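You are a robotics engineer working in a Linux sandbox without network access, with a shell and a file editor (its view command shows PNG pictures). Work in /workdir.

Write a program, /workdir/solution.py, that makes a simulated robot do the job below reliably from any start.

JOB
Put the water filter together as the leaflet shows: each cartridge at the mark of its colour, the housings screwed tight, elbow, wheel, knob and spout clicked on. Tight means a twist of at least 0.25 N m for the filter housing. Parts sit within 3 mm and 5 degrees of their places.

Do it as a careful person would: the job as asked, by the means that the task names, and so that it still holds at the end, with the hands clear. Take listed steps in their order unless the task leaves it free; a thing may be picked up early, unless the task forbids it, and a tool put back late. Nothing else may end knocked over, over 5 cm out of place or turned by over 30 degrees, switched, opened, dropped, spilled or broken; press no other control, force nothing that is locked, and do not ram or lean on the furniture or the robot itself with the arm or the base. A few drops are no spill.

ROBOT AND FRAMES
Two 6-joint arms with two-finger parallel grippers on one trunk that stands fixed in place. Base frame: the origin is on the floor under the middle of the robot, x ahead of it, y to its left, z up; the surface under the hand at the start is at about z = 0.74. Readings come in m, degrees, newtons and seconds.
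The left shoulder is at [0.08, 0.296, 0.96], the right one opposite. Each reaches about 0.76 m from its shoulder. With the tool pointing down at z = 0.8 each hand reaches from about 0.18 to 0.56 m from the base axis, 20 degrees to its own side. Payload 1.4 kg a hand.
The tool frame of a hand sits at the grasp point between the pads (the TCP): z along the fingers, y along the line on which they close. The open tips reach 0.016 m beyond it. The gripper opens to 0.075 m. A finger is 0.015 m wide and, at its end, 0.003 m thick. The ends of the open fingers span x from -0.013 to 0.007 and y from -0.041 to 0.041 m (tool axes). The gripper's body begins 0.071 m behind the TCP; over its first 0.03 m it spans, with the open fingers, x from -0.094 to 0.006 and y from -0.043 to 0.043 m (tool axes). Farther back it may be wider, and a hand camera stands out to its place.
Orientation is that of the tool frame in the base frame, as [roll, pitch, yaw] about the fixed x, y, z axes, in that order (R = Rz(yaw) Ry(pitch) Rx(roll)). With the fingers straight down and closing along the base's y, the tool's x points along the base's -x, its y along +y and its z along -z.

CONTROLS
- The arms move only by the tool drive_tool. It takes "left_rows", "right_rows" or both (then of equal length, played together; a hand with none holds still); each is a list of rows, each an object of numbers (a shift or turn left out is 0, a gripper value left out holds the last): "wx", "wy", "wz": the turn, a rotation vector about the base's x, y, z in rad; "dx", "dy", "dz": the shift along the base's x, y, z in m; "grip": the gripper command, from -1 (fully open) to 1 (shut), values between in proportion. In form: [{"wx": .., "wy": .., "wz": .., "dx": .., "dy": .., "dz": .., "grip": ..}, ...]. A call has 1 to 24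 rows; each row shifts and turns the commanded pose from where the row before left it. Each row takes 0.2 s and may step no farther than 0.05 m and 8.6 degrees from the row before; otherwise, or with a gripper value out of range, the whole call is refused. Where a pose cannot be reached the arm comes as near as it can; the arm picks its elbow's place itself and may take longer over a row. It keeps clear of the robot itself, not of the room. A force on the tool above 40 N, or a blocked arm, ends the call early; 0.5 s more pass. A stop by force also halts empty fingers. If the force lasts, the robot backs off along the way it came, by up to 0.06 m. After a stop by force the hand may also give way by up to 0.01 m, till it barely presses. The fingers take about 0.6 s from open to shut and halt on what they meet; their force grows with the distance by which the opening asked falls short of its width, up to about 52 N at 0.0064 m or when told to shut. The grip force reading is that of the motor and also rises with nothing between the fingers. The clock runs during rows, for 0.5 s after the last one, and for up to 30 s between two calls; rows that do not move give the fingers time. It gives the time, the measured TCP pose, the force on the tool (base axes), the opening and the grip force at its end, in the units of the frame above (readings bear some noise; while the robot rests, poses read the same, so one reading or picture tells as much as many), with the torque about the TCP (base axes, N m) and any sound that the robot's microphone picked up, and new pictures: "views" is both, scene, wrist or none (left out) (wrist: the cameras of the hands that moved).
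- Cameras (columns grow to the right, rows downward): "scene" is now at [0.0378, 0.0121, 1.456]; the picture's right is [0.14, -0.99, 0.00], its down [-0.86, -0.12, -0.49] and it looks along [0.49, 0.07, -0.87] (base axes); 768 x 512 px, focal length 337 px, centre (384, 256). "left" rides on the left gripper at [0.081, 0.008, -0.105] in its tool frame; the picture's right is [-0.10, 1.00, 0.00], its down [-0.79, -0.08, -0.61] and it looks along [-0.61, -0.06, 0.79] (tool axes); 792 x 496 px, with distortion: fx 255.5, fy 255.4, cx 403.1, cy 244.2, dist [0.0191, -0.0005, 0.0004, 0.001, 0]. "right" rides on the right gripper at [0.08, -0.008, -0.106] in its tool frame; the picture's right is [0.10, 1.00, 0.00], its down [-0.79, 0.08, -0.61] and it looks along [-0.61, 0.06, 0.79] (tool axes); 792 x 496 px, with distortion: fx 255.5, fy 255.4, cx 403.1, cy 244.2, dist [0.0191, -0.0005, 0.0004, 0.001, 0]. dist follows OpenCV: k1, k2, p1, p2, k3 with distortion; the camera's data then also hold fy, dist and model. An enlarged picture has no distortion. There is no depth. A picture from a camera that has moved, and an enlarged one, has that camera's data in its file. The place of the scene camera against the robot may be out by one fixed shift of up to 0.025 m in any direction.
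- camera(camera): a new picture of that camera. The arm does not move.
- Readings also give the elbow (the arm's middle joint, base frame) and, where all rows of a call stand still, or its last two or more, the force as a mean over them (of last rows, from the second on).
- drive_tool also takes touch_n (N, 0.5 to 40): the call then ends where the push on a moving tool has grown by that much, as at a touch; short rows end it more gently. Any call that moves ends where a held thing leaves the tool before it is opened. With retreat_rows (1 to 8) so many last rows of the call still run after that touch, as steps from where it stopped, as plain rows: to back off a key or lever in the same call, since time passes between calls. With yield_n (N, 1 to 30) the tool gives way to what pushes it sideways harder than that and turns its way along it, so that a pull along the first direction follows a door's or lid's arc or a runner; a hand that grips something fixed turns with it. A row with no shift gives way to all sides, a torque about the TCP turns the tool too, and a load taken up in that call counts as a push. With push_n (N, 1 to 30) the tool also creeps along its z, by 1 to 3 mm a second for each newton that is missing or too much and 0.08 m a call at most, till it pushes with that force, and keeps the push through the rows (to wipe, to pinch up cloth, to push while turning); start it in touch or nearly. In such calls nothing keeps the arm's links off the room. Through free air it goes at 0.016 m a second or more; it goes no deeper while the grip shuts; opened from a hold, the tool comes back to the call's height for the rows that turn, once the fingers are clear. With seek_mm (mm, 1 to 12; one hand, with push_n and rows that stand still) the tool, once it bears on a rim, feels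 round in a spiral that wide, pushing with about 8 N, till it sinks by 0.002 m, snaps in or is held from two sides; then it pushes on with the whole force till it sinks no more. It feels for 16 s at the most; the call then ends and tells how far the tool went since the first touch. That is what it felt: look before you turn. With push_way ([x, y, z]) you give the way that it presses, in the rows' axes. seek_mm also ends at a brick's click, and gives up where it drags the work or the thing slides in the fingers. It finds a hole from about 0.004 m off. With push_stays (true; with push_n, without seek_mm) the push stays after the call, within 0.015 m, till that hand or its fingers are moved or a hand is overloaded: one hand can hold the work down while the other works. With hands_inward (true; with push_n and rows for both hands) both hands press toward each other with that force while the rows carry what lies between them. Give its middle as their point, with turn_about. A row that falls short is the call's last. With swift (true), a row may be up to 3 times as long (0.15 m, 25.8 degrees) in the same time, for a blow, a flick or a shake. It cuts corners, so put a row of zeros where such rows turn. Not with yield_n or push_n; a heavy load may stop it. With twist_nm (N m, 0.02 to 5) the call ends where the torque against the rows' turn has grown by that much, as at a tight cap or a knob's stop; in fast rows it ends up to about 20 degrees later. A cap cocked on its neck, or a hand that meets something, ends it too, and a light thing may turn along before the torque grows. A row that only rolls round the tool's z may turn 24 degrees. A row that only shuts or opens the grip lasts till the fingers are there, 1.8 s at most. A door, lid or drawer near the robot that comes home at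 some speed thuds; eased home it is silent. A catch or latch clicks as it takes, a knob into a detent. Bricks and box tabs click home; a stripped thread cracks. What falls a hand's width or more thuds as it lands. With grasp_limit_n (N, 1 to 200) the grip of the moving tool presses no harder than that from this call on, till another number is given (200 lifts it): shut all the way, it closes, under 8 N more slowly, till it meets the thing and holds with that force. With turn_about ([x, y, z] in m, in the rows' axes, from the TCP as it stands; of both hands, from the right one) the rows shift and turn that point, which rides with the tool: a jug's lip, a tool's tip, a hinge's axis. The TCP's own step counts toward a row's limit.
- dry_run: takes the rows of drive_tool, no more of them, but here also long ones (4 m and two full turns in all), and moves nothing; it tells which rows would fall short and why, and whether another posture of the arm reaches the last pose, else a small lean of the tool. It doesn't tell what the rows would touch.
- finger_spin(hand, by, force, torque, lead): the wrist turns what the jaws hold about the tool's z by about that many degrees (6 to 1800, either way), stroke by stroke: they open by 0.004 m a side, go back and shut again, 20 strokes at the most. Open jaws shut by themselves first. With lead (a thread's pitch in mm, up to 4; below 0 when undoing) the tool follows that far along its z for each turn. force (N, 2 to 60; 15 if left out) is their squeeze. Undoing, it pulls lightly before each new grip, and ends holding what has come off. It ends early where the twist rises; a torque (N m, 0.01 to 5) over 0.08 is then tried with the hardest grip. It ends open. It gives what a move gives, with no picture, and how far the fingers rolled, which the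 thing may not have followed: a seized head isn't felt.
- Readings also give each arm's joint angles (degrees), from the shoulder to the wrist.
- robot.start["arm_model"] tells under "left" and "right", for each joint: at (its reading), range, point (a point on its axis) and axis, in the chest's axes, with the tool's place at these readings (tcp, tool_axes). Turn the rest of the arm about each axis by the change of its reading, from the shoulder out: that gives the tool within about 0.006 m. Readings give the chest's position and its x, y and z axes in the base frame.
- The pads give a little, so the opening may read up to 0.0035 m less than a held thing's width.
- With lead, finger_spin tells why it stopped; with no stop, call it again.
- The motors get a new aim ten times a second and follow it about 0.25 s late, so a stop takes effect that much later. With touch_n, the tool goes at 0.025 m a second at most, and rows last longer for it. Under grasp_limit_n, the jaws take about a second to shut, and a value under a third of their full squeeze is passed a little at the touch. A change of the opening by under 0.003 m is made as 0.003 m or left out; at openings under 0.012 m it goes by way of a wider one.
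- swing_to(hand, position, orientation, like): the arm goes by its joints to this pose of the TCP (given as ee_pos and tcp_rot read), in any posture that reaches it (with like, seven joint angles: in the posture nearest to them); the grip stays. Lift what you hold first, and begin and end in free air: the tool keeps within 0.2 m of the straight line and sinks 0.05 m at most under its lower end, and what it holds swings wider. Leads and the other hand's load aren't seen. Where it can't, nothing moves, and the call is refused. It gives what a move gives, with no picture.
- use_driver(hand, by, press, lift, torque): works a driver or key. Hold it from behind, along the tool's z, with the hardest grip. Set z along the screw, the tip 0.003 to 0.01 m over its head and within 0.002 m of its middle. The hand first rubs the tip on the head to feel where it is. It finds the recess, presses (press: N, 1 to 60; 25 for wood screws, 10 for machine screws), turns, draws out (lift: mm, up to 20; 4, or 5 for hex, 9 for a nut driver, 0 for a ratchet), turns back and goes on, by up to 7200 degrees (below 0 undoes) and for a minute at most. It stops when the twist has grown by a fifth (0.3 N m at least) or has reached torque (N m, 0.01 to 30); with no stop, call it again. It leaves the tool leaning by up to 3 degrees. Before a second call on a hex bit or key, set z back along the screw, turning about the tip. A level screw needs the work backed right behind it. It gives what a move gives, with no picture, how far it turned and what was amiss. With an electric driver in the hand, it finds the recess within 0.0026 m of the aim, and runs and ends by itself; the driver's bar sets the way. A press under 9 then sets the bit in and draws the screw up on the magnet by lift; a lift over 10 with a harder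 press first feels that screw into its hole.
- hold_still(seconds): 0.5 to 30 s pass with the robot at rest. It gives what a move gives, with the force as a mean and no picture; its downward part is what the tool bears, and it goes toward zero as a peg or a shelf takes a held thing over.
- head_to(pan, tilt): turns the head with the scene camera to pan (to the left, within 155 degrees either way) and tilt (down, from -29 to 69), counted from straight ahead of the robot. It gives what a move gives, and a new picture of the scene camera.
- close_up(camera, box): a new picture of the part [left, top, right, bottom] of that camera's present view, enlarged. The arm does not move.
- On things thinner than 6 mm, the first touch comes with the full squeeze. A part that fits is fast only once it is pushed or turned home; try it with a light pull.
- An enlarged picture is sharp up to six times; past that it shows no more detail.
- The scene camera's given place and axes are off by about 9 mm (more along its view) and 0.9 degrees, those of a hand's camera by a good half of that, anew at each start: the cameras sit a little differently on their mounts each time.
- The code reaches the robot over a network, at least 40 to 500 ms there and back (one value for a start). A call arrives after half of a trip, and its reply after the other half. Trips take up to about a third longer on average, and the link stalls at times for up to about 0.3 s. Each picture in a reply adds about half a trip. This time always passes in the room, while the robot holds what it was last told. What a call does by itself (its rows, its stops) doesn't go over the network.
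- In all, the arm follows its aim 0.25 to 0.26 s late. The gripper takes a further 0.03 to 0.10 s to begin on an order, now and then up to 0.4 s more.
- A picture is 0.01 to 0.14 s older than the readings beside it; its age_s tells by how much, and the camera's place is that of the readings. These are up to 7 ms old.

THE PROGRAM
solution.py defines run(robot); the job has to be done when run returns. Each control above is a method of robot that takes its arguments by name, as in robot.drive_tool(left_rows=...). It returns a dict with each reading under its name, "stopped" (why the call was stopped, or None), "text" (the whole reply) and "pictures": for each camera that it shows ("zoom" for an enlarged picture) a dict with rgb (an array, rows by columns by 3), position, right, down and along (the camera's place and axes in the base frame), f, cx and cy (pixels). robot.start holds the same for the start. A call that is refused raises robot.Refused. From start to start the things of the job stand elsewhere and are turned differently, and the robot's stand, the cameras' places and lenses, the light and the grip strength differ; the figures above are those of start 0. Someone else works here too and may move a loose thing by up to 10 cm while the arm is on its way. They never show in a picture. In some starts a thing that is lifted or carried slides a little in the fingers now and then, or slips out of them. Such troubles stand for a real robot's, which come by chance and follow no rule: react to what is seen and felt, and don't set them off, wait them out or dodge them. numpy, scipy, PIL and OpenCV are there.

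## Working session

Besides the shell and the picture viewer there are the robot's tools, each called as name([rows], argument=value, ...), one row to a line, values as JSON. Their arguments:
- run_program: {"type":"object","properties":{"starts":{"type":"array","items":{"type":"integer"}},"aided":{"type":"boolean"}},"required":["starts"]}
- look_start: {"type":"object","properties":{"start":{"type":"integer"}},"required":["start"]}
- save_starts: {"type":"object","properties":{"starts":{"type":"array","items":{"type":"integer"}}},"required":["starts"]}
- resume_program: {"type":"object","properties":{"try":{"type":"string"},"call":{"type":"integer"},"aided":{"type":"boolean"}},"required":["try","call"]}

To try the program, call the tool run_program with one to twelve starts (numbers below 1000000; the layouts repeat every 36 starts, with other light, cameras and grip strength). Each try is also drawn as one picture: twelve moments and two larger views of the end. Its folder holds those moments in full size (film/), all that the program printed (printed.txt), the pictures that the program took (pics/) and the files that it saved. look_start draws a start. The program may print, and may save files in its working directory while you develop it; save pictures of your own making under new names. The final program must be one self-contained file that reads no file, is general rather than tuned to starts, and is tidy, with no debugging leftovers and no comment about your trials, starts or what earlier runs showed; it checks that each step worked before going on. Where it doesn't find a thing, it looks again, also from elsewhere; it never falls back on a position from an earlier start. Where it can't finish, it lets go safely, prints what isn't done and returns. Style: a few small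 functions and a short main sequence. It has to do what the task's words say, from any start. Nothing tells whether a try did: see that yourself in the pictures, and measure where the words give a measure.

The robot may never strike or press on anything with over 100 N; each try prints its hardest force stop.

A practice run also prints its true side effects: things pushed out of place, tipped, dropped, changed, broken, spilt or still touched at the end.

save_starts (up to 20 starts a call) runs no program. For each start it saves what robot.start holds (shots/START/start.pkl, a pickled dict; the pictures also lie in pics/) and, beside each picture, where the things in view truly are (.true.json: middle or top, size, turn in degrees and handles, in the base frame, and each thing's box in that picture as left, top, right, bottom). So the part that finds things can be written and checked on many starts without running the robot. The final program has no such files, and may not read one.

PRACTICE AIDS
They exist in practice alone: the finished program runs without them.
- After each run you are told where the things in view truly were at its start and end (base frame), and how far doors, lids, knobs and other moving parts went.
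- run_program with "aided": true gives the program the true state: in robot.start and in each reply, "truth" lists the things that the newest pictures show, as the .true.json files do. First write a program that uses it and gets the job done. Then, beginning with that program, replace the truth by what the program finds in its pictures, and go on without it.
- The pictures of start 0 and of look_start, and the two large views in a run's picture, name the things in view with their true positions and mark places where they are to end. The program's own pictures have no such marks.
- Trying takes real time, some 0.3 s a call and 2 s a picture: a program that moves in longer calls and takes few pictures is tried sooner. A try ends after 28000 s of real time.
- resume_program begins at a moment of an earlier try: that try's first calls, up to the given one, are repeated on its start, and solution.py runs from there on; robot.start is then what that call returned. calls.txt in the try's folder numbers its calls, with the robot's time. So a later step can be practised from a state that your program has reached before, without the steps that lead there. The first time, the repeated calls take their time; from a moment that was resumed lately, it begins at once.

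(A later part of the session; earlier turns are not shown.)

```bash
cd /workdir && cat src/parts.py src/arm.py
```

```text
# ---------------------------------------------------------------- the kit (sizes in mm, z up as mounted)

DECK = 35
NECKS = (-100, -15, 70)
# Colours are lightness, red less green and blue less green, in logs and counted from the table's.
WHITE, BLACK, GREY, WOOD = (0.45, 0.13, -0.11), (-1.1, 0.08, -0.05), (-0.1, 0.12, -0.07), (-0.2, 0.37, -0.41)
LEAF, NAVY, SCARLET, LEMON = (-0.5, -0.41, -0.46), (-0.65, -0.14, 0.23), (-0.46, 0.75, -0.34), (-0.15, 0.33, -1.2)
UPRIGHT, INVERTED, ON_SIDE, ON_OTHER_SIDE = rx(np.radians([0, 180, 90, -90]))


class Kind:
    """A sort of thing: its shape, its colour at some dots, the ways it can lie and the ways to hold it."""

    def __init__(self, name, shape, colour, dots, lies=(UPRIGHT,), grips=(), round_=False, blanks=np.zeros((0, 3))):
        self.name, self.shape, self.colour, self.round = name, shape, np.array(colour), round_
        self.dots, self.blanks, self.corners = np.array(dots) * MM, np.array(blanks) * MM, shape.corners()
        self.middle = (self.corners.min(0) + self.corners.max(0)) / 2
        self.radius = norm(self.corners - self.middle).max()
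        self.lies = [pose(R, np.r_[-(R @ self.middle)[:2], -(self.corners @ R[2]).min()]) for R in lies]
        self.grips = list(grips)

    def yaws(self, lie, count):
        return pose(rz(circle(1 if self.round and abs(lie[2, 2]) > 0.9 else count)))


class Grip:
    """A way to hold: the pads' point `pad` lies at `at`, the tool's axes are R, and the jaws close to `width`."""

    def __init__(self, at, R, pad, width, cost=0.0, squeeze=(0.0, 200)):
        self.T = shift(*at) @ pose(R) @ shift(-pad[0], 0, -pad[1])
        self.width, self.opening, self.cost, self.squeeze = width * MM, min(75, width + 18) * MM, cost, squeeze
        self.at, self.pad = np.array(at) * MM, np.array([pad[0], 0, pad[1]]) * MM


def grips(at, pad, width, leans, headings=(0,), **more):
    return [Grip(at, tool_axes(h * DEG, lean * DEG), pad, width, **more) for h in headings for lean in leans]


def hoop(radius, *heights):
    return np.vstack([rz(circle(8))[..., 0] * radius + z * UP for z in heights])


def base_kind():
    shape = Shape(box((-198, 198), (-58, 58), (2, DECK - 2))).frame((0, 0, DECK - 5), (195, 55), 2, LIGHT, 1, 5)
    for x, y, r, h in [(x, 0, 5.7, 24) for x in NECKS] + [(-170, 28, 4.8, 14), (-170, -28, 2.8, 8), (160, -28, 3.8, 12)]:
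        at = shift(x, y, DECK)
        shape.lathe([(0, 0), (r, 0), (r, h - 1.2), (r - 1.2, h), (0, h)], DARK, at).solids.append(Tube(0, h - 1, r, at=at))
    for x in NECKS:
        at = shift(x, 0, DECK)
        shape.lathe([(23, 16), (20.3, 16), (20.3, 0)], LIGHT, at, {1: LIGHT}).solids.append(Tube(-2, 16, 23, 20.3, at))
        shape.frame((x, -46, DECK + 0.2), (17, 7), 1, DARK)
    at = shift(160, 30, DECK)
    shape.lathe([(12, 0), (12, 22), (8, 22), (7, 21)], ANY, at, {1: ANY, 2: ANY}).solids.append(Tube(-2, 22, 12, at=at))
    dots = np.r_[lattice((-190, -140, -57, 28, 120, 188), (-48, 0, 48), DECK)]
    blanks = np.r_[lattice((-222, 222), (-40, 0, 40), DECK), lattice((-150, -50, 50, 150), (-90, 90), DECK / 2)]
    return Kind("base", shape, WHITE, dots, blanks=blanks)


def leaflet_kind():
    def on_sheet(xs, heights):
        return lattice(xs, 0, heights) @ rx(30 * DEG)

    shape = Shape(Block(np.r_[lattice((-212, 212), (1, 200), 0), on_sheet((-212, 212), 300) + (0, 1, 0)]))
    shape.line((-200, 0, 0), (200, 0, 0), -UP, LIGHT)
    for side in (-1, 1):
        shape.line(*on_sheet(210 * side, (10, 150)), (side, 0, 0), LIGHT)
    dots = np.r_[on_sheet(np.linspace(-200, 200, 9), 9), on_sheet((-200, 200), (45, 90, 130))]
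    blanks = np.r_[lattice(np.linspace(-200, 200, 7), -16, 0), on_sheet((-226, 226), (10, 50, 90))]
    return Kind("leaflet", shape, WHITE, dots, blanks=blanks)


def rest_kind():
    shape = Shape(box((-135, 135), (-22, 22), (0, 4)), *[box((-135, 135), ys, (0, 13.9)) for ys in ((-15, -9), (9, 15))])
    shape.frame((0, 0, 4), (135, 22), 3, YELLOW, 1).frame((0, 0, 0), (135, 22), 3, YELLOW, -1)
    return Kind("seal rest", shape, WOOD, lattice((-128, -90, -45, 0, 45, 90, 128), (-12, 0, 12), 14),
                blanks=lattice((-148, 148), (-15, 15), 5))


def block_kind():
    shape = Shape(Tube(0, 33, 40)).lathe([(0, 0), (40, 0), (40, 33), (0, 33)], YELLOW, creases={2: ANY})
    return Kind("spout block", shape, WOOD, np.r_[hoop(33, 33), hoop(40, 15)], round_=True)


def ring_kind():
    shape = Shape(Tube(0, 3.5, 29.3, 25.3)).lathe([(25.3, 3.5), (25.3, 0), (29.5, 0), (29.5, 3.5), (25.3, 3.5), (25.3, 0)], RED)
    ways = grips((0, 0, 2), (2.5, 11.5), 58, range(0, 61, 10))
    return Kind("ring", shape, SCARLET, hoop(27.4, 3.5), grips=ways, round_=True)


def cartridge_kind(name, colour, cue):
    profile = [(6, 10), (6, 2), (8, 0), (18.5, 0), (18.5, 6), (17.9, 6), (17.9, 84), (18.5, 84), (18.5, 90), (8, 90), (6, 88), (6, 80)]
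    shape = Shape(Tube(0, 90, 18, 8)).lathe(profile, cue, creases={1: ANY, 10: LIGHT}, skip=(4, 5, 6, 7))
    ways = grips((0, 0, 68), (-3, 0), 36, range(-60, 76, 15))
    return Kind(name, shape, colour, np.r_[hoop(18, 10, 45, 80), hoop(13, 0, 90)], (UPRIGHT, ON_SIDE), ways, True)


def housing_kind():
    shape = Shape(Tube(0, 99, 28, 24), Tube(95, 99, 28), Tube(99, 119, 18.5))
    shape.lathe([(26.8, 2), (26.8, 0), (29, 0), (29, 16), (28.3, 16)], BLUE, skip=(3,)).band(29, 16, -1, BLUE)
    shape.lathe([(28.3, 16), (28.3, 94.6)], ANY).band(28, 94.6, 1, BLUE)
    shape.lathe([(28, 94.6), (28, 98), (26, 100), (18.7, 100), (18.7, 118), (16.8, 120), (0, 120)], BLUE)
    ways = grips((0, 0, 76), (-3, 0), 56.5, range(-90, 91, 15))
    return Kind("housing", shape, NAVY, np.r_[hoop(28, 8, 97), hoop(18.5, 110), hoop(10, 120)], (UPRIGHT, ON_SIDE, INVERTED), ways, True)


def dial_kind(name, colour, cue, r, h, pads):
    shape = Shape(Tube(0, h - 0.5, r)).lathe([(0, 0), (r, 0), (r, h - 1.4), (r - 1.2, h), (0, h)], cue, creases={3: ANY})
    ways = [way for z, pad, cost in pads for way in grips((0, 0, z), pad, 2 * r, range(-60, 91, 10), cost=cost)]
    return Kind(name, shape, colour, np.r_[hoop(0.7 * r, 0, h), hoop(r, h / 2)], (UPRIGHT, INVERTED, ON_SIDE), ways, True)


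def elbow_kind():
    at = shift(0, 0, 25) @ pose(ry(math.pi / 2))
    shape = Shape(Tube(0, 33, 9.5, 6.4), Tube(12, 33, 9.5), Tube(0, 20, 8, at=at), Tube(20, 24, 6.4, at=at))
    shape.lathe([(5.1, 10), (5.1, 1.4), (6.4, 0), (9.5, 0), (9.5, 32.2), (7.7, 34), (0, 34)], ANY, creases={1: ANY, 3: ANY})
    shape.lathe([(8, 6), (8, 20), (6.4, 20), (6.4, 24), (3.4, 24), (3.4, 22)], ANY, at, {4: LIGHT})
    ways = grips((7.25, 0, 25), (1, 10), 33.5, range(-90, 91, 15), (90, -90))
    ways += grips((2, 0, 24), (-2, 4), 19, range(-60, 61, 15), (0, 180))
    dots = np.r_[hoop(9.5, 4, 17, 30), apply(at, hoop(8, 12, 19) * MM) / MM]
    return Kind("elbow", shape, GREY, dots, (ON_SIDE, ON_OTHER_SIDE, UPRIGHT), ways)


def spout_kind():
    shape = Shape(Tube(0, 40, 6), Tube(40, 66, 9), Tube(66, 126, 4))
    shape.lathe([(0, 0), (6, 0), (6, 40), (9, 40), (9, 66), (4, 70), (4, 126)], ANY, skip=(5,))
    arch = [np.array([40 - 40 * math.cos(a), 0, 126 + 40 * math.sin(a)]) for a in np.radians(range(0, 181, 30))]
    arch.append(np.array([80, 0, 110]))
    for a, b in zip(arch, arch[1:]):
        at = pose(turn_onto(UP, b - a), a * MM)
        shape.lathe([(4, 0), (4, norm(b - a))], ANY, at).solids.append(Tube(0, norm(b - a), 4, at=at))
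    shape.lathe([(0, 0), (4, 0), (4, 2)], ANY, shift(*arch[-1]))
    ways = grips((0, 0, 54), (-3, 3), 18, range(30, 76, 15), range(0, 360, 15))
    return Kind("spout", shape, GREY, np.r_[hoop(9, 50, 60), hoop(4, 85, 110), arch + lattice(0, 4.5, 0), arch - lattice(0, 4.5, 0)], (ON_SIDE, ON_OTHER_SIDE), ways)


BASE, LEAFLET, REST, BLOCK = base_kind(), leaflet_kind(), rest_kind(), block_kind()
RING, HOUSING, ELBOW, SPOUT = ring_kind(), housing_kind(), elbow_kind(), spout_kind()
CARTRIDGES = [cartridge_kind("white cartridge", WHITE, ANY), cartridge_kind("black cartridge", BLACK, DARK),
              cartridge_kind("green cartridge", LEAF, GREEN)]
WHEEL = dial_kind("wheel", LEMON, YELLOW, 13.7, 13, [(8, (2, 12), 0)])
KNOB = dial_kind("knob", BLACK, DARK, 14.7, 22, [(13, (0, 8), 0), (15, (1, 10), 0.3)])


def finger_shape(width):
    """The fingers' edges as the hand's camera sees them, in the tool's frame."""
    shape = Shape()
    for side in (1, -1):
        back = [(6.2, side * (width / 2 + t), z) for z, t in zip((9, 2, -8, -16, -26, -36, -46), (3.7, 5.1, 6.6, 9.1, 13.4, 17.6, 21.8))]
        face = [(x, side * (width / 2 - 0.8 - x * 0.058), z) for x, z in ((-2, 13.2), (-6, 11.9), (-11, 7.8), (-17, 3.7), (-25, -5.2), (-35, -16.9))]
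        for chain, out in ((back, side), (face, -side)):
            for a, b in zip(chain, chain[1:]):
                shape.line(a, b, (0, out, 0), DARK)
        shape.line((6.2, side * (width / 2 + 0.4), 15.2), (6.2, side * (width / 2 + 2), 15.2), (1, 0, 1), DARK)
    return shape


# A finger in sections from tip to root: z, the x where it ends on its far side, and its thickness.
FINGER = [(16, 0, 3), (9, -11, 4), (-8, -28, 7), (-28, -46, 14.5), (-48, -62, 23)]
PALM = Shape(box((-85, -3), (-43, 43), (-85, -65)), box((-92, -73), (-18, 18), (-115, -85)),
             Tube(-195, -85, 29, at=shift(-44, 0, 0)), box((-20, 80), (-14, 14), (-130, -112)))


def jaws_shape(width):
    shape = Shape()
    for side in (1, -1):
        rings = [[(x, side * (width / 2 + y), z) for x, y in ((6.5, -0.5), (6.5, t + 0.5), (far, -0.5), (far, t * 0.7))]
                 for z, far, t in FINGER]
        shape.solids += [Block(a + b) for a, b in zip(rings, rings[1:])]
        shape.solids.append(box((-94, 6), (side * width / 2, side * (width / 2 + 26)), (-65, -48)))
    return shape


def hand_probes():
    """Balls that wrap the hand: place, side of the finger that each rides on, and radius."""
    balls = []
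    for side in (1, -1):
        for z in (16, 12, 6, -1, -8, -18, -28, -38, -48):
            far, t = [np.interp(-z, *np.array(FINGER)[:, [0, k]].T * [[-1], [1]]) for k in (1, 2)]
            for x in np.linspace(6.2, far, 2 + int(-far / 14)):
                balls += [(x, side * y, z, side, max(0, -z * 0.04)) for y in (0, t * (1 - 0.3 * (6.2 - x) / (6.2 - far)))]
        balls += [(x, side * y, -58, side, 8) for x in np.linspace(-87, -1, 8) for y in (7, 17)]
    balls += [(x, y, -76, 0, 12) for x in np.linspace(-80, -8, 5) for y in np.linspace(-32, 32, 5)]
    balls += [(-44, 0, z, 0, 33) for z in (-110, -140, -170)] + [(-80, 0, -100, 0, 23)]
    balls += [(x, 0, -121, 0, 12) for x in (0, 20, 40, 60)] + [(88, y, -117, 0, 20) for y in (-7, 7)]
    balls = np.array(balls, float)
    return balls[:, :3] * MM, balls[:, 3], balls[:, 4] * MM


PROBES, PROBE_SIDES, PROBE_RADII = hand_probes()


# ---------------------------------------------------------------- the arms and cameras

ROW_KEYS = ("dx", "dy", "dz", "wx", "wy", "wz")
OPEN = 0.075
STIFFNESS = np.array([80.0, 80, 80, 10, 10, 10])
# What an arm's model may be out by: joint zeros, sag, the foot's pose and the camera's pose.
ARM_DOUBT = np.r_[np.array([1, 1.2, 1.2, 3.5, 3.5, 3.5]) * DEG, np.array([0.15, 0.2, 1, 1.2]) * DEG,
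                  [15 * MM] * 3, [0.7 * DEG] * 3, [5 * MM] * 3, [0.5 * DEG] * 3]


class Setback(Exception):
    """A step has gone wrong, and may be tried again."""


class Eye:
    """A camera; its pose is known once the robot has been calibrated."""

    def __init__(self, cell, name):
        self.cell, self.name, self.picture = cell, name, cell.robot.start["pictures"][name]

    def lens(self):
        return Lens(self.picture, self.camera())

    def whole(self):
        return View(self.cell.robot.camera(camera=self.name)["pictures"][self.name], self.camera(), self.screens())

    def zoom(self, points, border, detail=0.3 * MM):
        """An enlarged view of the points and a border round them, with no finer pixels there than `detail`."""
        lens = self.lens()
        uv = lens.pixels(np.vstack([points + border * way for way in (*lens.T[:3, :2].T, *-lens.T[:3, :2].T)])).clip(0, lens.size)
        finest = detail * lens.f[0] / norm(np.mean(points, 0) - lens.eye)
        size = lens.size * np.clip(max(finest, (np.ptp(uv, axis=0) / lens.size).max()), 1 / 6, 1)
        low = ((uv.min(0) + uv.max(0) - size) / 2).clip(0, lens.size - size)
        if size[0] > 0.85 * lens.size[0]:
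            return self.whole()
        reply = self.cell.robot.close_up(camera=self.name, box=[int(v) for v in (*low, *(low + size))])
        return View(reply["pictures"]["zoom"], lens.T, self.screens())

    def screens(self):
        return [body for arm in self.cell.arms for body in arm.bodies()]


class Head(Eye):
    def __init__(self, cell):
        super().__init__(cell, "scene")
        self.mount, self.level_known = np.eye(4), False

    def turn(self, pan, tilt):
        self.picture = self.cell.robot.head_to(pan=pan, tilt=tilt)["pictures"]["scene"]

    def camera(self):
        return camera_pose(self.picture) @ self.mount

    def level(self, X):
        """Corrects the camera's pose so that X, as seen by it, stands level on the table; gives X corrected."""
        C = self.camera()
        fix = nudged(np.eye(4), np.r_[0, 0, 0, rotvec(turn_onto(X[:3, 2], UP))], C[:3, 3])
        fix = raised(fix, TABLE - (fix @ X)[2, 3])
        self.mount, self.level_known = self.mount @ inv(C) @ fix @ C, True
        return fix @ X


class Arm(Eye):
    """An arm with its hand and camera. Joint angles are those read; poses are the true ones."""

    def __init__(self, cell, hand):
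        super().__init__(cell, hand)
        self.errors, self.sightings, self.held = np.zeros(len(ARM_DOUBT)), [], None
        self.note(cell.robot.start)
        self.aim = self.q
        self.mount = inv(pose_of(cell.robot.start, hand)) @ camera_pose(self.picture)

    def note(self, reply):
        self.q = inverse(self.name, pose_of(reply, self.name))
        self.width, self.reply = reply[self.name + "_gripper_width"], reply

    def sag(self, q, errors):
        weight = torques(self.name, q, -10 * UP, [-0.044, 0, -0.11])
        return errors[:6] + weight * np.r_[0, errors[6:10], 0]

    def foot(self, errors):
        return nudged(np.eye(4), errors[10:16], FOOT[self.name])

    def tool(self, q=None, errors=None):
        q, errors = self.q if q is None else q, self.errors if errors is None else errors
        return self.foot(errors) @ forward(self.name, q + self.sag(q, errors))[0]

    def camera(self, q=None, errors=None):
        errors = self.errors if errors is None else errors
        return self.tool(q, errors) @ nudged(self.mount, errors[16:], self.mount[:3, 3])

    def joints(self, T):
        true = inverse(self.name, inv(self.foot(self.errors)) @ T)
        return true - self.sag(true - self.sag(true, self.errors), self.errors)

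    def links(self, q):
        """The elbow, wrist and cross joints."""
        return apply(self.foot(self.errors), forward(self.name, q + self.errors[:6])[1][..., 2:5, :])

    def balls(self, q, opening):
        """Balls that wrap the hand, the wrist and the forearm: places and radii."""
        hand = apply(self.tool(q), PROBES + np.multiply.outer(opening, np.outer(PROBE_SIDES, [0, 0.5, 0])))
        mix = np.array([(0.8, 0.2, 0), (0.6, 0.4, 0), (0.4, 0.6, 0), (0.2, 0.8, 0), (0, 1, 0), (0, 0.5, 0.5), (0, 0, 1)])
        return np.concatenate([hand, mix @ self.links(q)], -2), np.r_[PROBE_RADII, [0.055] * 7]

    def bodies(self):
        T, (elbow, wrist, cross) = self.tool(), self.links(self.q)
        limbs = [Tube(-30, norm(b - a) / MM + 30, r, at=pose(turn_onto(UP, b - a), a))
                 for a, b, r in ((FOOT[self.name], elbow, 60), (elbow, wrist, 50), (wrist, cross, 45))]
        return [(jaws_shape(self.width / MM), T), (PALM, T), (Shape(*limbs), np.eye(4))]

    def sight(self, fit, X, camera, floor, fingers=False):
        """Refines the arm's model by a fit of a thing whose pose X is known."""
        whiten = inv(np.linalg.cholesky(fit.covariance + floor @ floor.T))
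        self.sightings.append((self.q, X @ inv(fit.X) @ camera, fit.pivot, whiten, fingers))
        q, seen, pivot, whiten, fingers = map(np.array, zip(*self.sightings))

        def misfit(x):
            errors = x * ARM_DOUBT
            frame = np.where(fingers[:, None, None], inv(self.tool(q, errors)), np.eye(4))
            steps = step_between(seen, frame @ self.camera(q, errors), pivot)
            return np.r_[x, np.einsum("nij,nj->ni", whiten, steps).ravel()]

        self.errors = least_squares(misfit, self.errors / ARM_DOUBT, ftol=1e-4).x * ARM_DOUBT

    def drive(self, path, free=True, grip=None, **options):
        """Plays joint angles as rows. In free air, the next rows make up for most of what these fell short."""
        for first in range(0, len(path), 24):
            T = forward(self.name, np.vstack([self.aim, path[first:first + 24]]))[0]
            rows = [dict(zip(ROW_KEYS, map(float, step))) for step in step_between(T[:-1], T[1:], T[:-1, :3, 3])]
            if grip is not None:
                rows[0]["grip"] = float(1 - 2 * grip / OPEN)
            reply = self.cell.robot.drive_tool(**{self.name + "_rows": rows}, **options)
            for arm in self.cell.arms:
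                arm.note(reply)
            self.aim = self.q if reply["stopped"] else path[first:first + 24][-1]
            if reply["stopped"]:
                raise Setback(f"the {self.name} arm was stopped: {reply['stopped']}")
        if free:
            self.aim = self.aim + 0.6 * (self.q - self.aim)

    def follow(self, path, pace=1.0, **options):
        """Goes smoothly through a dense path of joint angles; pace 1 is the fastest."""
        path = path + np.outer(np.linspace(1, 0, len(path)), self.aim - path[0])
        T = forward(self.name, path)[0]
        step = step_between(T[:-1], T[1:], T[:-1, :3, 3])
        effort = np.max([norm(step[:, :3]) / 0.045, norm(step[:, 3:]) / 0.135, np.abs(np.diff(path, axis=0)).max(1) / 0.18], 0)
        gone = np.r_[0, np.cumsum(effort / pace + 1e-9)]
        t = np.linspace(0, 1, 2 + int(1.35 * gone[-1]))[1:]
        t = gone[-1] * (t + 0.65 * t * (1 - t) * (2 * t - 1))
        self.drive(np.array([np.interp(t, gone, column) for column in path.T]).T, **options)

    def line(self, A, B, count=12):
        step = step_between(A, B, A[:3, 3])
        return self.joints(np.array([nudged(A, step * t, A[:3, 3]) for t in np.linspace(0, 1, count)]))

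    def glide(self, T, pace=0.25, **options):
        path = self.line(self.tool(), T)
        if margin(path).min() < -0.03:
            raise Setback(f"the {self.name} arm cannot reach there")
        self.follow(path, pace, **options)

    def settle(self, T, point, within=0.8 * MM, tries=5):
        """Brings a point of the tool to where it is at pose T; the joints' friction leaves a new error each time."""
        for _ in range(tries):
            if norm(apply(self.tool(), point) - apply(T, point)) < within:
                break
            self.glide(T)

    def press(self, T, point, force):
        """Aims so far beyond pose T that the soft joints exert the force there, at a point of the tool."""
        q = self.joints(T)
        self.follow(through(self.aim, q + torques(self.name, q, force, point) / STIFFNESS), 0.4, free=False)

    def jaws(self, opening, force=200):
        self.drive(self.aim[None], False, opening, grasp_limit_n=force)
```

```bash
cd /workdir && cat src/survey.py src/plan.py src/work.py src/job.py
```

```text
# ---------------------------------------------------------------- finding things


class Thing:
    """One thing of the kit. Its pose counts from its carrier: the base, the arm that holds it, or nothing."""

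    def __init__(self, cell, kind):
        self.cell, self.kind, self.carrier, self.local = cell, kind, None, None

    @property
    def X(self):
        return self.frame() @ self.local

    def frame(self):
        return np.eye(4) if self.carrier is None else self.carrier.tool() if isinstance(self.carrier, Arm) else self.carrier.X

    def put(self, X, carrier=None):
        self.carrier = carrier
        self.local = inv(self.frame()) @ X

    @property
    def middle(self):
        return apply(self.X, self.kind.middle)

    @property
    def body(self):
        return self.kind.shape, self.X


def tints(view):
    """Each pixel's colour as counted from the table's."""
    spots = lattice(np.arange(0.24, 0.76, 0.02), np.arange(-0.56, 0.57, 0.02), TABLE)
    colours = sample(view.log, view.pixels(spots[view.shows(spots)])[None])[0]
    blueness = colours[:, 2] - colours[:, 0]
    table = np.median(colours[blueness >= np.percentile(blueness, 55)], 0)
    return (view.log - table) @ np.array([[1 / 3, 1, 0], [1 / 3, -1, -1], [1 / 3, 0, 1]], np.float32)


def likeness(tint, colour):
    """From 0 to 1, how near tints come to a colour."""
    tolerance = np.r_[0.33, [0.025 + 0.22 * norm(colour[1:])] * 2] + [0, 0.03, 0.03] * np.array(colour[0] < -0.8)
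    return np.exp(-0.5 * (((tint - colour) / tolerance) ** 2).sum(-1)).astype(np.float32)


def table_top(view):
    """The table's outline, as far as the view shows it."""
    spots = np.stack(np.meshgrid(np.arange(0.05, 1.0, 0.01), np.arange(-0.9, 0.9, 0.01), TABLE, indexing="ij"), -1)[:, :, 0]
    tint = sample(tints(view), view.pixels(spots))
    plain = (np.abs(tint) < (0.5, 0.05, 0.05)).all(-1) & view.shows(spots)
    plain = cv2.morphologyEx(plain.astype(np.uint8), cv2.MORPH_OPEN, np.ones((3, 3)))
    _, labels, stats, _ = cv2.connectedComponentsWithStats(plain)
    return ConvexHull(spots[(plain > 0) & (stats[labels, cv2.CC_STAT_AREA] > 150)][:, :2]).equations


def inside(outline, points):
    """How far points lie inside an outline."""
    return -(points[..., :2] @ outline[:, :2].T + outline[:, 2]).max(-1)


def proposals(kind, view, spots, known):
    """Poses on the spots, likeliest first, at which the view has the kind's colour outside the known bodies."""
    like = likeness(tints(view), kind.colour)
    for shape, X in known:
        for solid in shape.solids:
            cv2.fillConvexPoly(like, cv2.convexHull(view.pixels(apply(X, solid.corners)).round().astype(np.int32)), 0)
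    like = cv2.GaussianBlur(like, (0, 0), 0.8)
    near = cv2.dilate(like, np.ones((5, 5)))
    scores, poses = [], []
    for lie in kind.lies:
        for turned in kind.yaws(lie, 24 if kind.radius < 0.12 else 60) @ lie:
            dots, blanks = apply(turned, kind.dots), apply(turned, kind.blanks)
            dots = dots[~hidden([(kind.shape, turned)], dots, view.eye - spots.mean(0))]
            if len(dots) < 0.2 * len(kind.dots):
                continue
            at = spots[sample(near, view.pixels((spots + dots[len(dots) // 2])[:, None]))[:, 0] > 0.15][:30000]
            if len(at):
                values = sample(like, view.pixels(at[:, None] + np.r_[dots, blanks]))
                score = values[:, :len(dots)].mean(1) - values[:, len(dots):].sum(1) / max(1, len(blanks))
                best = np.argsort(-score)[:60]
                scores += list(score[best])
                poses += list(pose(p=at[best]) @ turned)
    order = np.argsort(scores)[::-1]
    return [poses[i] for i in order if scores[i] > max(0.12, 0.3 * scores[order[0]])]


def clusters(kind, poses, count):
    """Up to so many groups of poses; those of a group lie at one place, and differ clearly from each other."""
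    groups, axes = [], [2] if kind.round else [0, 2]
    for X in poses:
        group = next((g for g in groups if norm(apply(X - g[0], kind.middle)) < 0.9 * kind.radius + 5 * MM), None)
        if group is None and len(groups) < count:
            groups.append([X])
        elif group:
            alike = [Y for Y in group if norm(X[2, :3] - Y[2, :3]) < 0.5 and abs(X[2, 3] - Y[2, 3]) < 8 * MM]
            if len(alike) < (8 if kind in (ELBOW, SPOUT) else 4) and all(norm((X - Y)[:3, axes].T).max() > 0.4 for Y in alike):
                group.append(X)
    return groups


class Cell:
    """The robot, and what it knows of the things on the table."""

    def __init__(self, robot):
        self.robot, self.arms, self.outline = robot, [], None
        self.arms, self.head = [Arm(self, hand) for hand in SIDE], Head(self)
        new = partial(Thing, self)
        self.base, self.leaflet, self.rest, self.block, self.wheel, self.knob, self.elbow, self.spout = map(
            new, (BASE, LEAFLET, REST, BLOCK, WHEEL, KNOB, ELBOW, SPOUT))
        self.rings, self.cartridges, self.housings = [list(map(new, kinds)) for kinds in ([RING] * 3, CARTRIDGES, [HOUSING] * 3)]
        self.things = [self.base, self.leaflet, self.rest, self.block, *self.rings, *self.housings, *self.cartridges,
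                       self.wheel, self.knob, self.spout, self.elbow]

    def other(self, arm):
        return self.arms[arm is self.arms[0]]

    def bodies(self, *without):
        return [thing.body for thing in self.things if thing.local is not None and thing not in without
                and (thing.carrier is not self.base or self.base.local is not None)]

    def fit(self, thing, guess, views, spread, pivot=None):
        """Fits a thing in views in which other things may hide it."""
        others = self.bodies(thing) if thing is not self.leaflet else []
        pivot = apply(guess, thing.kind.middle) if pivot is None else pivot
        return Fit(thing.kind.shape, guess, [view.behind(others) for view in views], pivot, spread)

    def spots(self, thing):
        """The places where a thing may be: on the table, or on top of something."""
        step = 0.008 if thing.kind.radius > 0.12 else 0.006
        spots = lattice(np.arange(0.1, 0.95, step), np.arange(-0.8, 0.8, step), TABLE)
        spots = spots[inside(self.outline, spots) > 0]
        for under, half, height in ((self.rest, (0.14, 0.03), 14), (self.base, (0.2, 0.06), DECK)):
            if under.local is not None and thing.kind.grips:
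                spots[(np.abs(apply(inv(under.X), spots)[:, :2]) < half).all(1), 2] += height * MM
        return spots

    def find(self, thing, eye, view):
        """Looks for a thing in a view and checks each likely place in an enlarged one."""
        kind, best = thing.kind, None
        known = [] if kind is RING else [body for body in self.bodies(thing) if body[0] is not BASE.shape or kind.colour[2] > -0.2]
        known += [ring.body for ring in self.rings if ring.local is not None and kind is RING]
        groups = clusters(kind, proposals(kind, view, self.spots(thing), known + view.screens), 5)
        spread = doubt((6, 6, 1.5), (1, 1, 6)) if kind.radius < 0.12 else doubt((12, 12, 1.5), (0.5, 0.5, 3))
        if kind is BASE:
            groups = [g[:3] + [X @ pose(rz(math.pi)) for X in g[:3]] for g in groups]
            spread = spread if self.head.level_known else doubt(12, (1, 1, 3))
        if kind is SPOUT and self.block.local is not None:
            groups.insert(0, in_block(self.block, 24))
        for group in groups:
            close = eye.zoom(np.vstack([apply(X, kind.corners) for X in group]), 0.02)
            fit = max((self.fit(thing, X, [close], spread) for X in group), key=merit)
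            best = fit if best is None or merit(fit) > merit(best) else best
            if merit(best) > 0.7:
                break
        if best is not None and merit(best) > 0.5:
            thing.put(best.X)
        return best


def in_block(block, count):
    """The spout's poses in its block, where it leans towards its outlet."""
    return list(pose(p=block.X[:3, 3]) @ pose(rz(circle(count))) @ shift(-1.3, 0, 4) @ pose(ry(4 * DEG)))


def merit(fit):
    return fit.share * min(1, fit.count / 60) + 1e-4 * fit.count


# ---------------------------------------------------------------- planning

REGRIP = 3.0
LEEWAY = 2 * MM + 0.06 * norm(PROBES - (0.003, 0, 0.016))
TRUNK = Shape(box((-300, 165), (-425, 425), (0, 895)), box((-90, 50), (-70, 70), (895, 1600))), np.eye(4)


def clearance(arm, q, opening, bodies, load=None):
    """For each posture, how far the arm and the points that it carries stay from the bodies and the table."""
    points, radii = arm.balls(q, opening)
    if load is not None:
        points, radii = np.concatenate([points, apply(arm.tool(q), load)], -2), np.r_[radii, np.zeros(len(load))]
    return (np.minimum(gaps(bodies, points), points[..., 2] - TABLE) - radii).min(-1)


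def obstacles(arm, *without):
    return arm.cell.bodies(arm.held, *without) + arm.cell.other(arm).bodies() + [TRUNK]


def through(*stops):
    """A dense path through the given joint angles."""
    legs = [np.linspace(a, b, 2 + int(np.abs(b - a).max() / 0.035))[1:] for a, b in zip(stops, stops[1:])]
    return np.vstack([stops[0], *legs])


def route(arm, goal, bodies):
    """A path of joint angles to the goal that keeps the arm and its load clear of the bodies."""
    load = None if arm.held is None else apply(arm.held.local, arm.held.kind.corners)
    room = partial(clearance, arm, opening=arm.width, bodies=bodies, load=load)
    ends = np.array([arm.q, goal])
    near = room(ends) - 1.5 * MM

    def lifted(q, height):
        T = arm.tool(q)
        inward = unit((FOOT[arm.name] - T[:3, 3]) * [1, 1, 0])
        return arm.joints(pose(p=height * (UP + 0.5 * inward)) @ T)

    rng = np.random.default_rng(0)
    detours = [[]] + [[lifted(arm.q, a), lifted(goal, b)] for h in (0.03, 0.06, 0.1, 0.16) for a, b in ((h, 0), (0, h), (h, h))]
    for _ in range(120):
        a, b = [lifted(q, h) for q, h in zip(ends, rng.uniform(0, 0.15, 2))]
        detours.append([a, (a + b) / 2 + rng.normal(size=6) * 0.3 - [0, 0.3, 0, 0, 0, 0], b])
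    for wanted in (0.025, 0.01):
        for vias in detours:
            path = through(arm.q, *vias, goal)
            if margin(path).min() >= min(0, margin(ends).min()) - 0.01:
                tool = arm.tool(path)[:, :3, 3]
                needed = np.min([gap + 0.2 * norm(tool - end) for gap, end in zip(near, tool[[0, -1]])], 0).clip(max=wanted)
                if (room(path) >= needed).all():
                    return path
    raise Setback(f"no free way for the {arm.name} arm")


def travel(arm, T, *extra):
    goal = arm.joints(T)
    if np.abs(goal - arm.q).max() > 1.5 * DEG:
        arm.follow(route(arm, goal, obstacles(arm) + list(extra)), 0.8)


def park(arm, *extra):
    """Moves an arm to its side, out of the head camera's view."""
    side = SIDE[arm.name]
    travel(arm, pose(tool_axes(1.4 * side), (0.12, 0.58 * side, 1.0)), *extra)


def lookouts(arm, points, count, rng):
    """Postures, as unlike as can be, from which the hand's camera sees the points from well clear of everything."""
    n, middle = 3000, points.mean(0)
    heading = bearing(middle - FOOT[arm.name]) + rng.uniform(-0.7, 0.7, n)
    R = tool_axes(heading, rng.uniform(0.1, 1.0, n)) @ rz(rng.uniform(-0.5, 0.5, n))
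    q = arm.joints(pose(R, middle * [1, 1, 0] + rng.uniform((-0.25, -0.25, 0.88), (0.05, 0.25, 1.02), (n, 3))))
    q = q[margin(q) > 0.2]
    C = arm.camera(q)
    seen = np.array([Lens(arm.picture, T).shows(points, 50).mean() for T in C])
    q = q[(seen > 0.75) & (norm(C[:, :3, 3] - middle) < 0.36)][:250]
    q = q[clearance(arm, q, OPEN, obstacles(arm)) > 0.045]
    chosen = list(q[np.argsort(norm(q - q.mean(0)))[:1]]) if len(q) else []
    while 0 < len(chosen) < count:
        chosen.append(q[norm(q[:, None] - chosen).min(1).argmax()])
    return chosen


def above(T, far=0.085):
    """A pose on the way to T, from above and behind."""
    return pose(p=far * unit(UP - T[..., :3, 2])) @ T


def stances(arm, thing, X, ways, rise, slack=OPEN):
    """For each pose X of a thing and each way to hold it: how awkward that is, and the tool's pose."""
    spins = pose(rz(circle(24 if thing.kind.round else 1)))
    T = X[:, None, None] @ spins @ np.array([way.T for way in ways])[:, None]
    cost = np.full(T.shape[:3], np.inf)
    at = np.nonzero((T[..., 2, 2] < 0.1) & (np.abs(T[..., 2, 1]) < 0.55) & (margin(inverse(arm.name, T)) > -0.05))
    q = arm.joints(np.stack([T[at], above(T[at], 0.03), above(T[at]), raised(T[at], rise)], 1))
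    room = margin(q).min(1)
    at, q, room = tuple(index[room > 0.05] for index in at), q[room > 0.05], room[room > 0.05]
    opening = np.array([min(way.opening, way.width + slack) for way in ways])[at[1]]
    points, radii = arm.balls(q, opening[:, None])
    own = gaps([(thing.kind.shape, np.eye(4))], apply(inv(X)[at[0], None], points[:, :3]))
    gap = np.minimum(gaps(arm.cell.bodies(thing) + [TRUNK], points), points[..., 2] - TABLE)
    gap[:, :3] = np.minimum(gap[:, :3], own + 3 * MM)
    tightness = (np.r_[LEEWAY, [0.012] * 7] / (gap - radii).clip(1e-5)).max((1, 2))
    cost[at] = np.where(tightness < 3, tightness ** 2 + 0.1 / room + 3 * T[at][:, 2, 1] ** 2 + 0.3 * np.abs(q[:, 0, 4:]).sum(1), np.inf)
    best = cost.argmin(2)[..., None]
    return np.take_along_axis(cost, best, 2)[..., 0] + [way.cost for way in ways], np.take_along_axis(T, best[..., None, None], 2)[:, :, 0]


def free_places(cell, thing):
    """Poses in which a thing could be put down between the arms, clear of everything."""
    kind = thing.kind
    spots = lattice(np.arange(0.26, 0.6, 0.02), np.arange(-0.5, 0.5, 0.02), TABLE)
    room = np.minimum(gaps(cell.bodies(thing), spots + UP * 0.005, 0.15), inside(cell.outline, spots))
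    chosen = []
    for i in np.argsort(norm(spots - (0.35, 0, TABLE)) * 0.1 - room.clip(max=kind.radius + 0.05)):
        if room[i] > 0.6 * kind.radius + 0.02 and all(norm(spots[i] - spot) > 0.075 for spot in chosen) and len(chosen) < 24:
            chosen.append(spots[i])
    X = (pose(p=chosen)[:, None] @ np.vstack([kind.yaws(lie, 12) @ lie for lie in kind.lies if lie[2, 2] > -0.9])).reshape(-1, 4, 4)
    corners = apply(X, kind.corners)
    return X[np.minimum(gaps(cell.bodies(thing), corners), inside(cell.outline, corners)).min(1) > 0.015]


class Plan:
    """The least awkward way to bring a thing to its seat, putting it down and taking it anew where that helps."""

    def __init__(self, cell, thing, seat, rise):
        self.cell, self.thing, self.seat, self.rise = cell, thing, seat, rise
        self.places, self.rest = np.zeros((0, 4, 4)), np.zeros(0)

    def widen(self):
        """Adds the places on the table, each with the cost of the rest of the way from there."""
        ways = self.thing.kind.grips
        self.places = free_places(self.cell, self.thing)
        self.handling = {arm: stances(arm, self.thing, self.places, ways, 0.04)[0] for arm in self.cell.arms}
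        self.rest = np.full(len(self.places), np.inf)
        for _ in range(3):
            self.rest = REGRIP + np.min([(self.handling[arm] + self.onward(arm)).min(1) for arm in self.cell.arms], 0)

    def onward(self, arm):
        """For each way to hold, the cost of the rest of the way."""
        cost = stances(arm, self.thing, self.seat[None], self.thing.kind.grips, self.rise, 0.007)[0][0]
        return np.minimum(cost, (self.handling[arm] + self.rest[:, None]).min(0)) if len(self.places) else cost

    def take(self):
        """The arm, the way to hold and the tool's pose with which to pick the thing up."""
        ways = self.thing.kind.grips
        while True:
            options = []
            for arm in self.cell.arms:
                cost, T = stances(arm, self.thing, self.thing.X[None], ways, 0.05)
                options += zip(cost[0] + self.onward(arm), [arm] * len(ways), ways, T[0])
            cost, *choice = min(options, key=lambda option: option[0])
            if cost < 2 * REGRIP or len(self.places):
                break
            self.widen()
        if cost == np.inf:
            raise Setback(f"the {self.thing.kind.name} is out of reach")
        return choice

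    def bring(self, arm, way):
        """Whether the thing, as it is held, goes to its seat now, and the tool's pose there or at a place on the table."""
        way = copy.copy(way)
        way.T = inv(self.thing.local)
        cost, T = stances(arm, self.thing, self.seat[None], [way], self.rise, 0.007)
        if cost[0, 0] == np.inf and not len(self.places):
            self.widen()
        if len(self.places):
            more = stances(arm, self.thing, self.places, [way], 0.04)
            cost, T = np.r_[cost, more[0] + self.rest[:, None]], np.r_[T, more[1]]
        if cost.min() == np.inf:
            raise Setback(f"there is nowhere to take the {self.thing.kind.name}")
        return cost.argmin() == 0, T[cost.argmin(), 0]


# ---------------------------------------------------------------- handling


def look(arm, thing, spread):
    """Refines a thing's pose with the hand's camera."""
    view = arm.zoom(apply(thing.X, thing.kind.corners), 0.015, 0.2 * MM)
    fit = arm.cell.fit(thing, thing.X, [view], spread)
    if fit.share < 0.5:
        raise Setback(f"the {thing.kind.name} is not where it was")
    thing.put(fit.X, thing.carrier)


def look_at_base(arm, seat, spread):
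    """Refines the base's pose, most of all round a seat."""
    base = arm.cell.base
    view = arm.zoom(apply(base.X, seat[:3, 3] * (1, 1, 0) + lattice((-0.05, 0.05), (-0.04, 0.04), DECK * MM)), 0.02)
    fit = arm.cell.fit(base, base.X, [view], spread, pivot=apply(base.X, seat[:3, 3]))
    if fit.share < 0.5:
        raise Setback("the base is not where it was")
    base.put(fit.X)


def pick(arm, thing, way, T, rise):
    hold = inv(thing.X) @ T
    travel(arm, above(T))
    arm.jaws(way.opening)
    look(arm, thing, doubt((5, 5, 1.2), (0.7, 0.7, 5)))
    arm.glide(above(thing.X @ hold, 0.03))
    look(arm, thing, doubt((1.5, 1.5, 1), (0.5, 0.5, 2)))
    T = thing.X @ hold
    arm.glide(T, 0.15)
    arm.settle(T, way.pad, 1.2 * MM, 3)
    arm.jaws(*way.squeeze)
    say('gripped', thing.kind.name, arm.width / MM, arm.reply[arm.name + '_gripper_force'], 'err', apply(inv(T) @ arm.tool(), way.pad) / MM - way.pad / MM)
    snap(arm, thing.middle, 'gripped', 0.04)
    thing.put(thing.X, arm)
    thing.local = pose(p=(0, -apply(thing.local, way.at)[1], 0)) @ thing.local
    arm.held = thing
    arm.glide(raised(arm.tool(), rise), 0.2)
    look(arm, thing, doubt((1.5, 1, 1.5), 2))


def let_go(arm, way, slack, carrier=None):
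    thing = arm.held
    thing.put(thing.X, carrier)
    arm.held = None
    arm.jaws(min(OPEN, way.width + slack))
    arm.glide(above(arm.tool(), 0.07), 0.2)


def set_down(arm, way, T):
    travel(arm, raised(T, 0.03))
    arm.glide(raised(T, 0.002), 0.15)
    arm.press(raised(T, -0.003), way.pad, -2 * UP)
    arm.press(arm.tool(), way.pad, 0 * UP)
    thing = arm.held
    X = T @ thing.local
    let_go(arm, way, 0.018)
    thing.put(pose(X[:3, :3], np.r_[thing.X[:2, 3], X[2, 3]]))


def fetch(cell, thing, seat, depth):
    """Brings a thing over its seat; gives the arm, its way to hold and the thing's seat, turned as it will sit."""
    plan = Plan(cell, thing, cell.base.X @ seat, depth + 0.012)
    for _ in range(4):
        arm, way, T = plan.take()
        say('take', thing.kind.name, arm.name, desc(T))
        park(cell.other(arm))
        pick(arm, thing, way, T, 0.05)
        final, T = plan.bring(arm, way)
        say('bring', final, desc(T))
        if final:
            seat = inv(cell.base.X) @ T @ thing.local
            travel(arm, raised(T, depth + 0.025))
            look_at_base(arm, seat, doubt(3, 0.7))
            look(arm, thing, doubt((1.5, 1, 1.5), 2))
            return arm, way, seat
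        set_down(arm, way, T)
    raise Setback(f"the {thing.kind.name} could not be brought to its place")


def off_seat(thing, seat):
    """Where a thing's foot is, counted from its seat in the base's axes."""
    return (inv(thing.cell.base.X) @ thing.X)[:3, 3] - seat[:3, 3]


# ---------------------------------------------------------------- getting ready


def survey(cell):
    """Finds whatever is not known where it is: with the head first, then from other directions."""
    for pan, tilt in ((0, 53), (22, 50), (-22, 50)):
        missing = [thing for thing in cell.things if thing.local is None]
        if not missing:
            return
        cell.head.turn(pan, tilt)
        view = cell.head.whole()
        if cell.outline is None:
            cell.outline = table_top(view)
        for thing in missing:
            fit = cell.find(thing, cell.head, view)
            if thing is cell.base and thing.local is not None and not cell.head.level_known:
                thing.put(cell.head.level(thing.X))
                view = cell.head.whole()
                cell.outline = table_top(view)


def calibrate(arm):
    """Learns where the fingers are in the hand's camera, and where that camera truly is as the arm moves."""
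    cell, T = arm.cell, arm.tool()
    view = arm.zoom(apply(T, lattice((-0.03, 0.005), (-0.055, 0.055), (-0.03, 0.016))), 0.015)
    view = View(view.picture, inv(T) @ view.T)
    fit = Fit(finger_shape(arm.width / MM), np.eye(4), [view], np.zeros(3), doubt(5, 0.4))
    if fit.share > 0.6:
        arm.sight(fit, np.eye(4), view.T, doubt(0.2, 1), True)
    marks = apply(cell.base.X, lattice((-0.17, -0.1, -0.015, 0.07, 0.16), (-0.04, 0.03), DECK * MM))
    stops = lookouts(arm, marks, 8, np.random.default_rng(0))
    for i in range(len(stops)):
        travel(arm, arm.tool(stops.pop(0 if i == 0 else norm(stops - arm.q).argmin())))
        view = arm.zoom(marks, 0.04)
        known = len(arm.sightings)
        spread = doubt(*[(14, 3), (10, 2.5), (7, 1.5), (5, 1)][min(max(known - 1, 0), 3)])
        fit = Fit(BASE.shape, cell.base.X, [view.behind(cell.bodies(cell.base))], view.eye + 0.12 * view.T[:3, 2], spread)
        if fit.share > 0.6:
            arm.sight(fit, cell.base.X, view.T, doubt(0.4, 0.1))


def seats(cell):
    """Each part's pose on the base, and how far it is lowered onto it."""
    table = {cell.wheel: (shift(-170, -28, DECK), 8), cell.knob: (shift(160, -28, DECK), 12),
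             cell.elbow: (shift(-170, 28, DECK) @ pose(rz(math.pi)), 14), cell.spout: (shift(160, 30, DECK) @ pose(rz(-math.pi / 2)), 22)}
    for x, ring, cartridge, housing in zip(NECKS, cell.rings, cell.cartridges, cell.housings):
        table.update({ring: (shift(x, 0, DECK + 6), 20), cartridge: (shift(x, 0, DECK), 24), housing: (shift(x, 0, DECK + 12), 80)})
    return table
```

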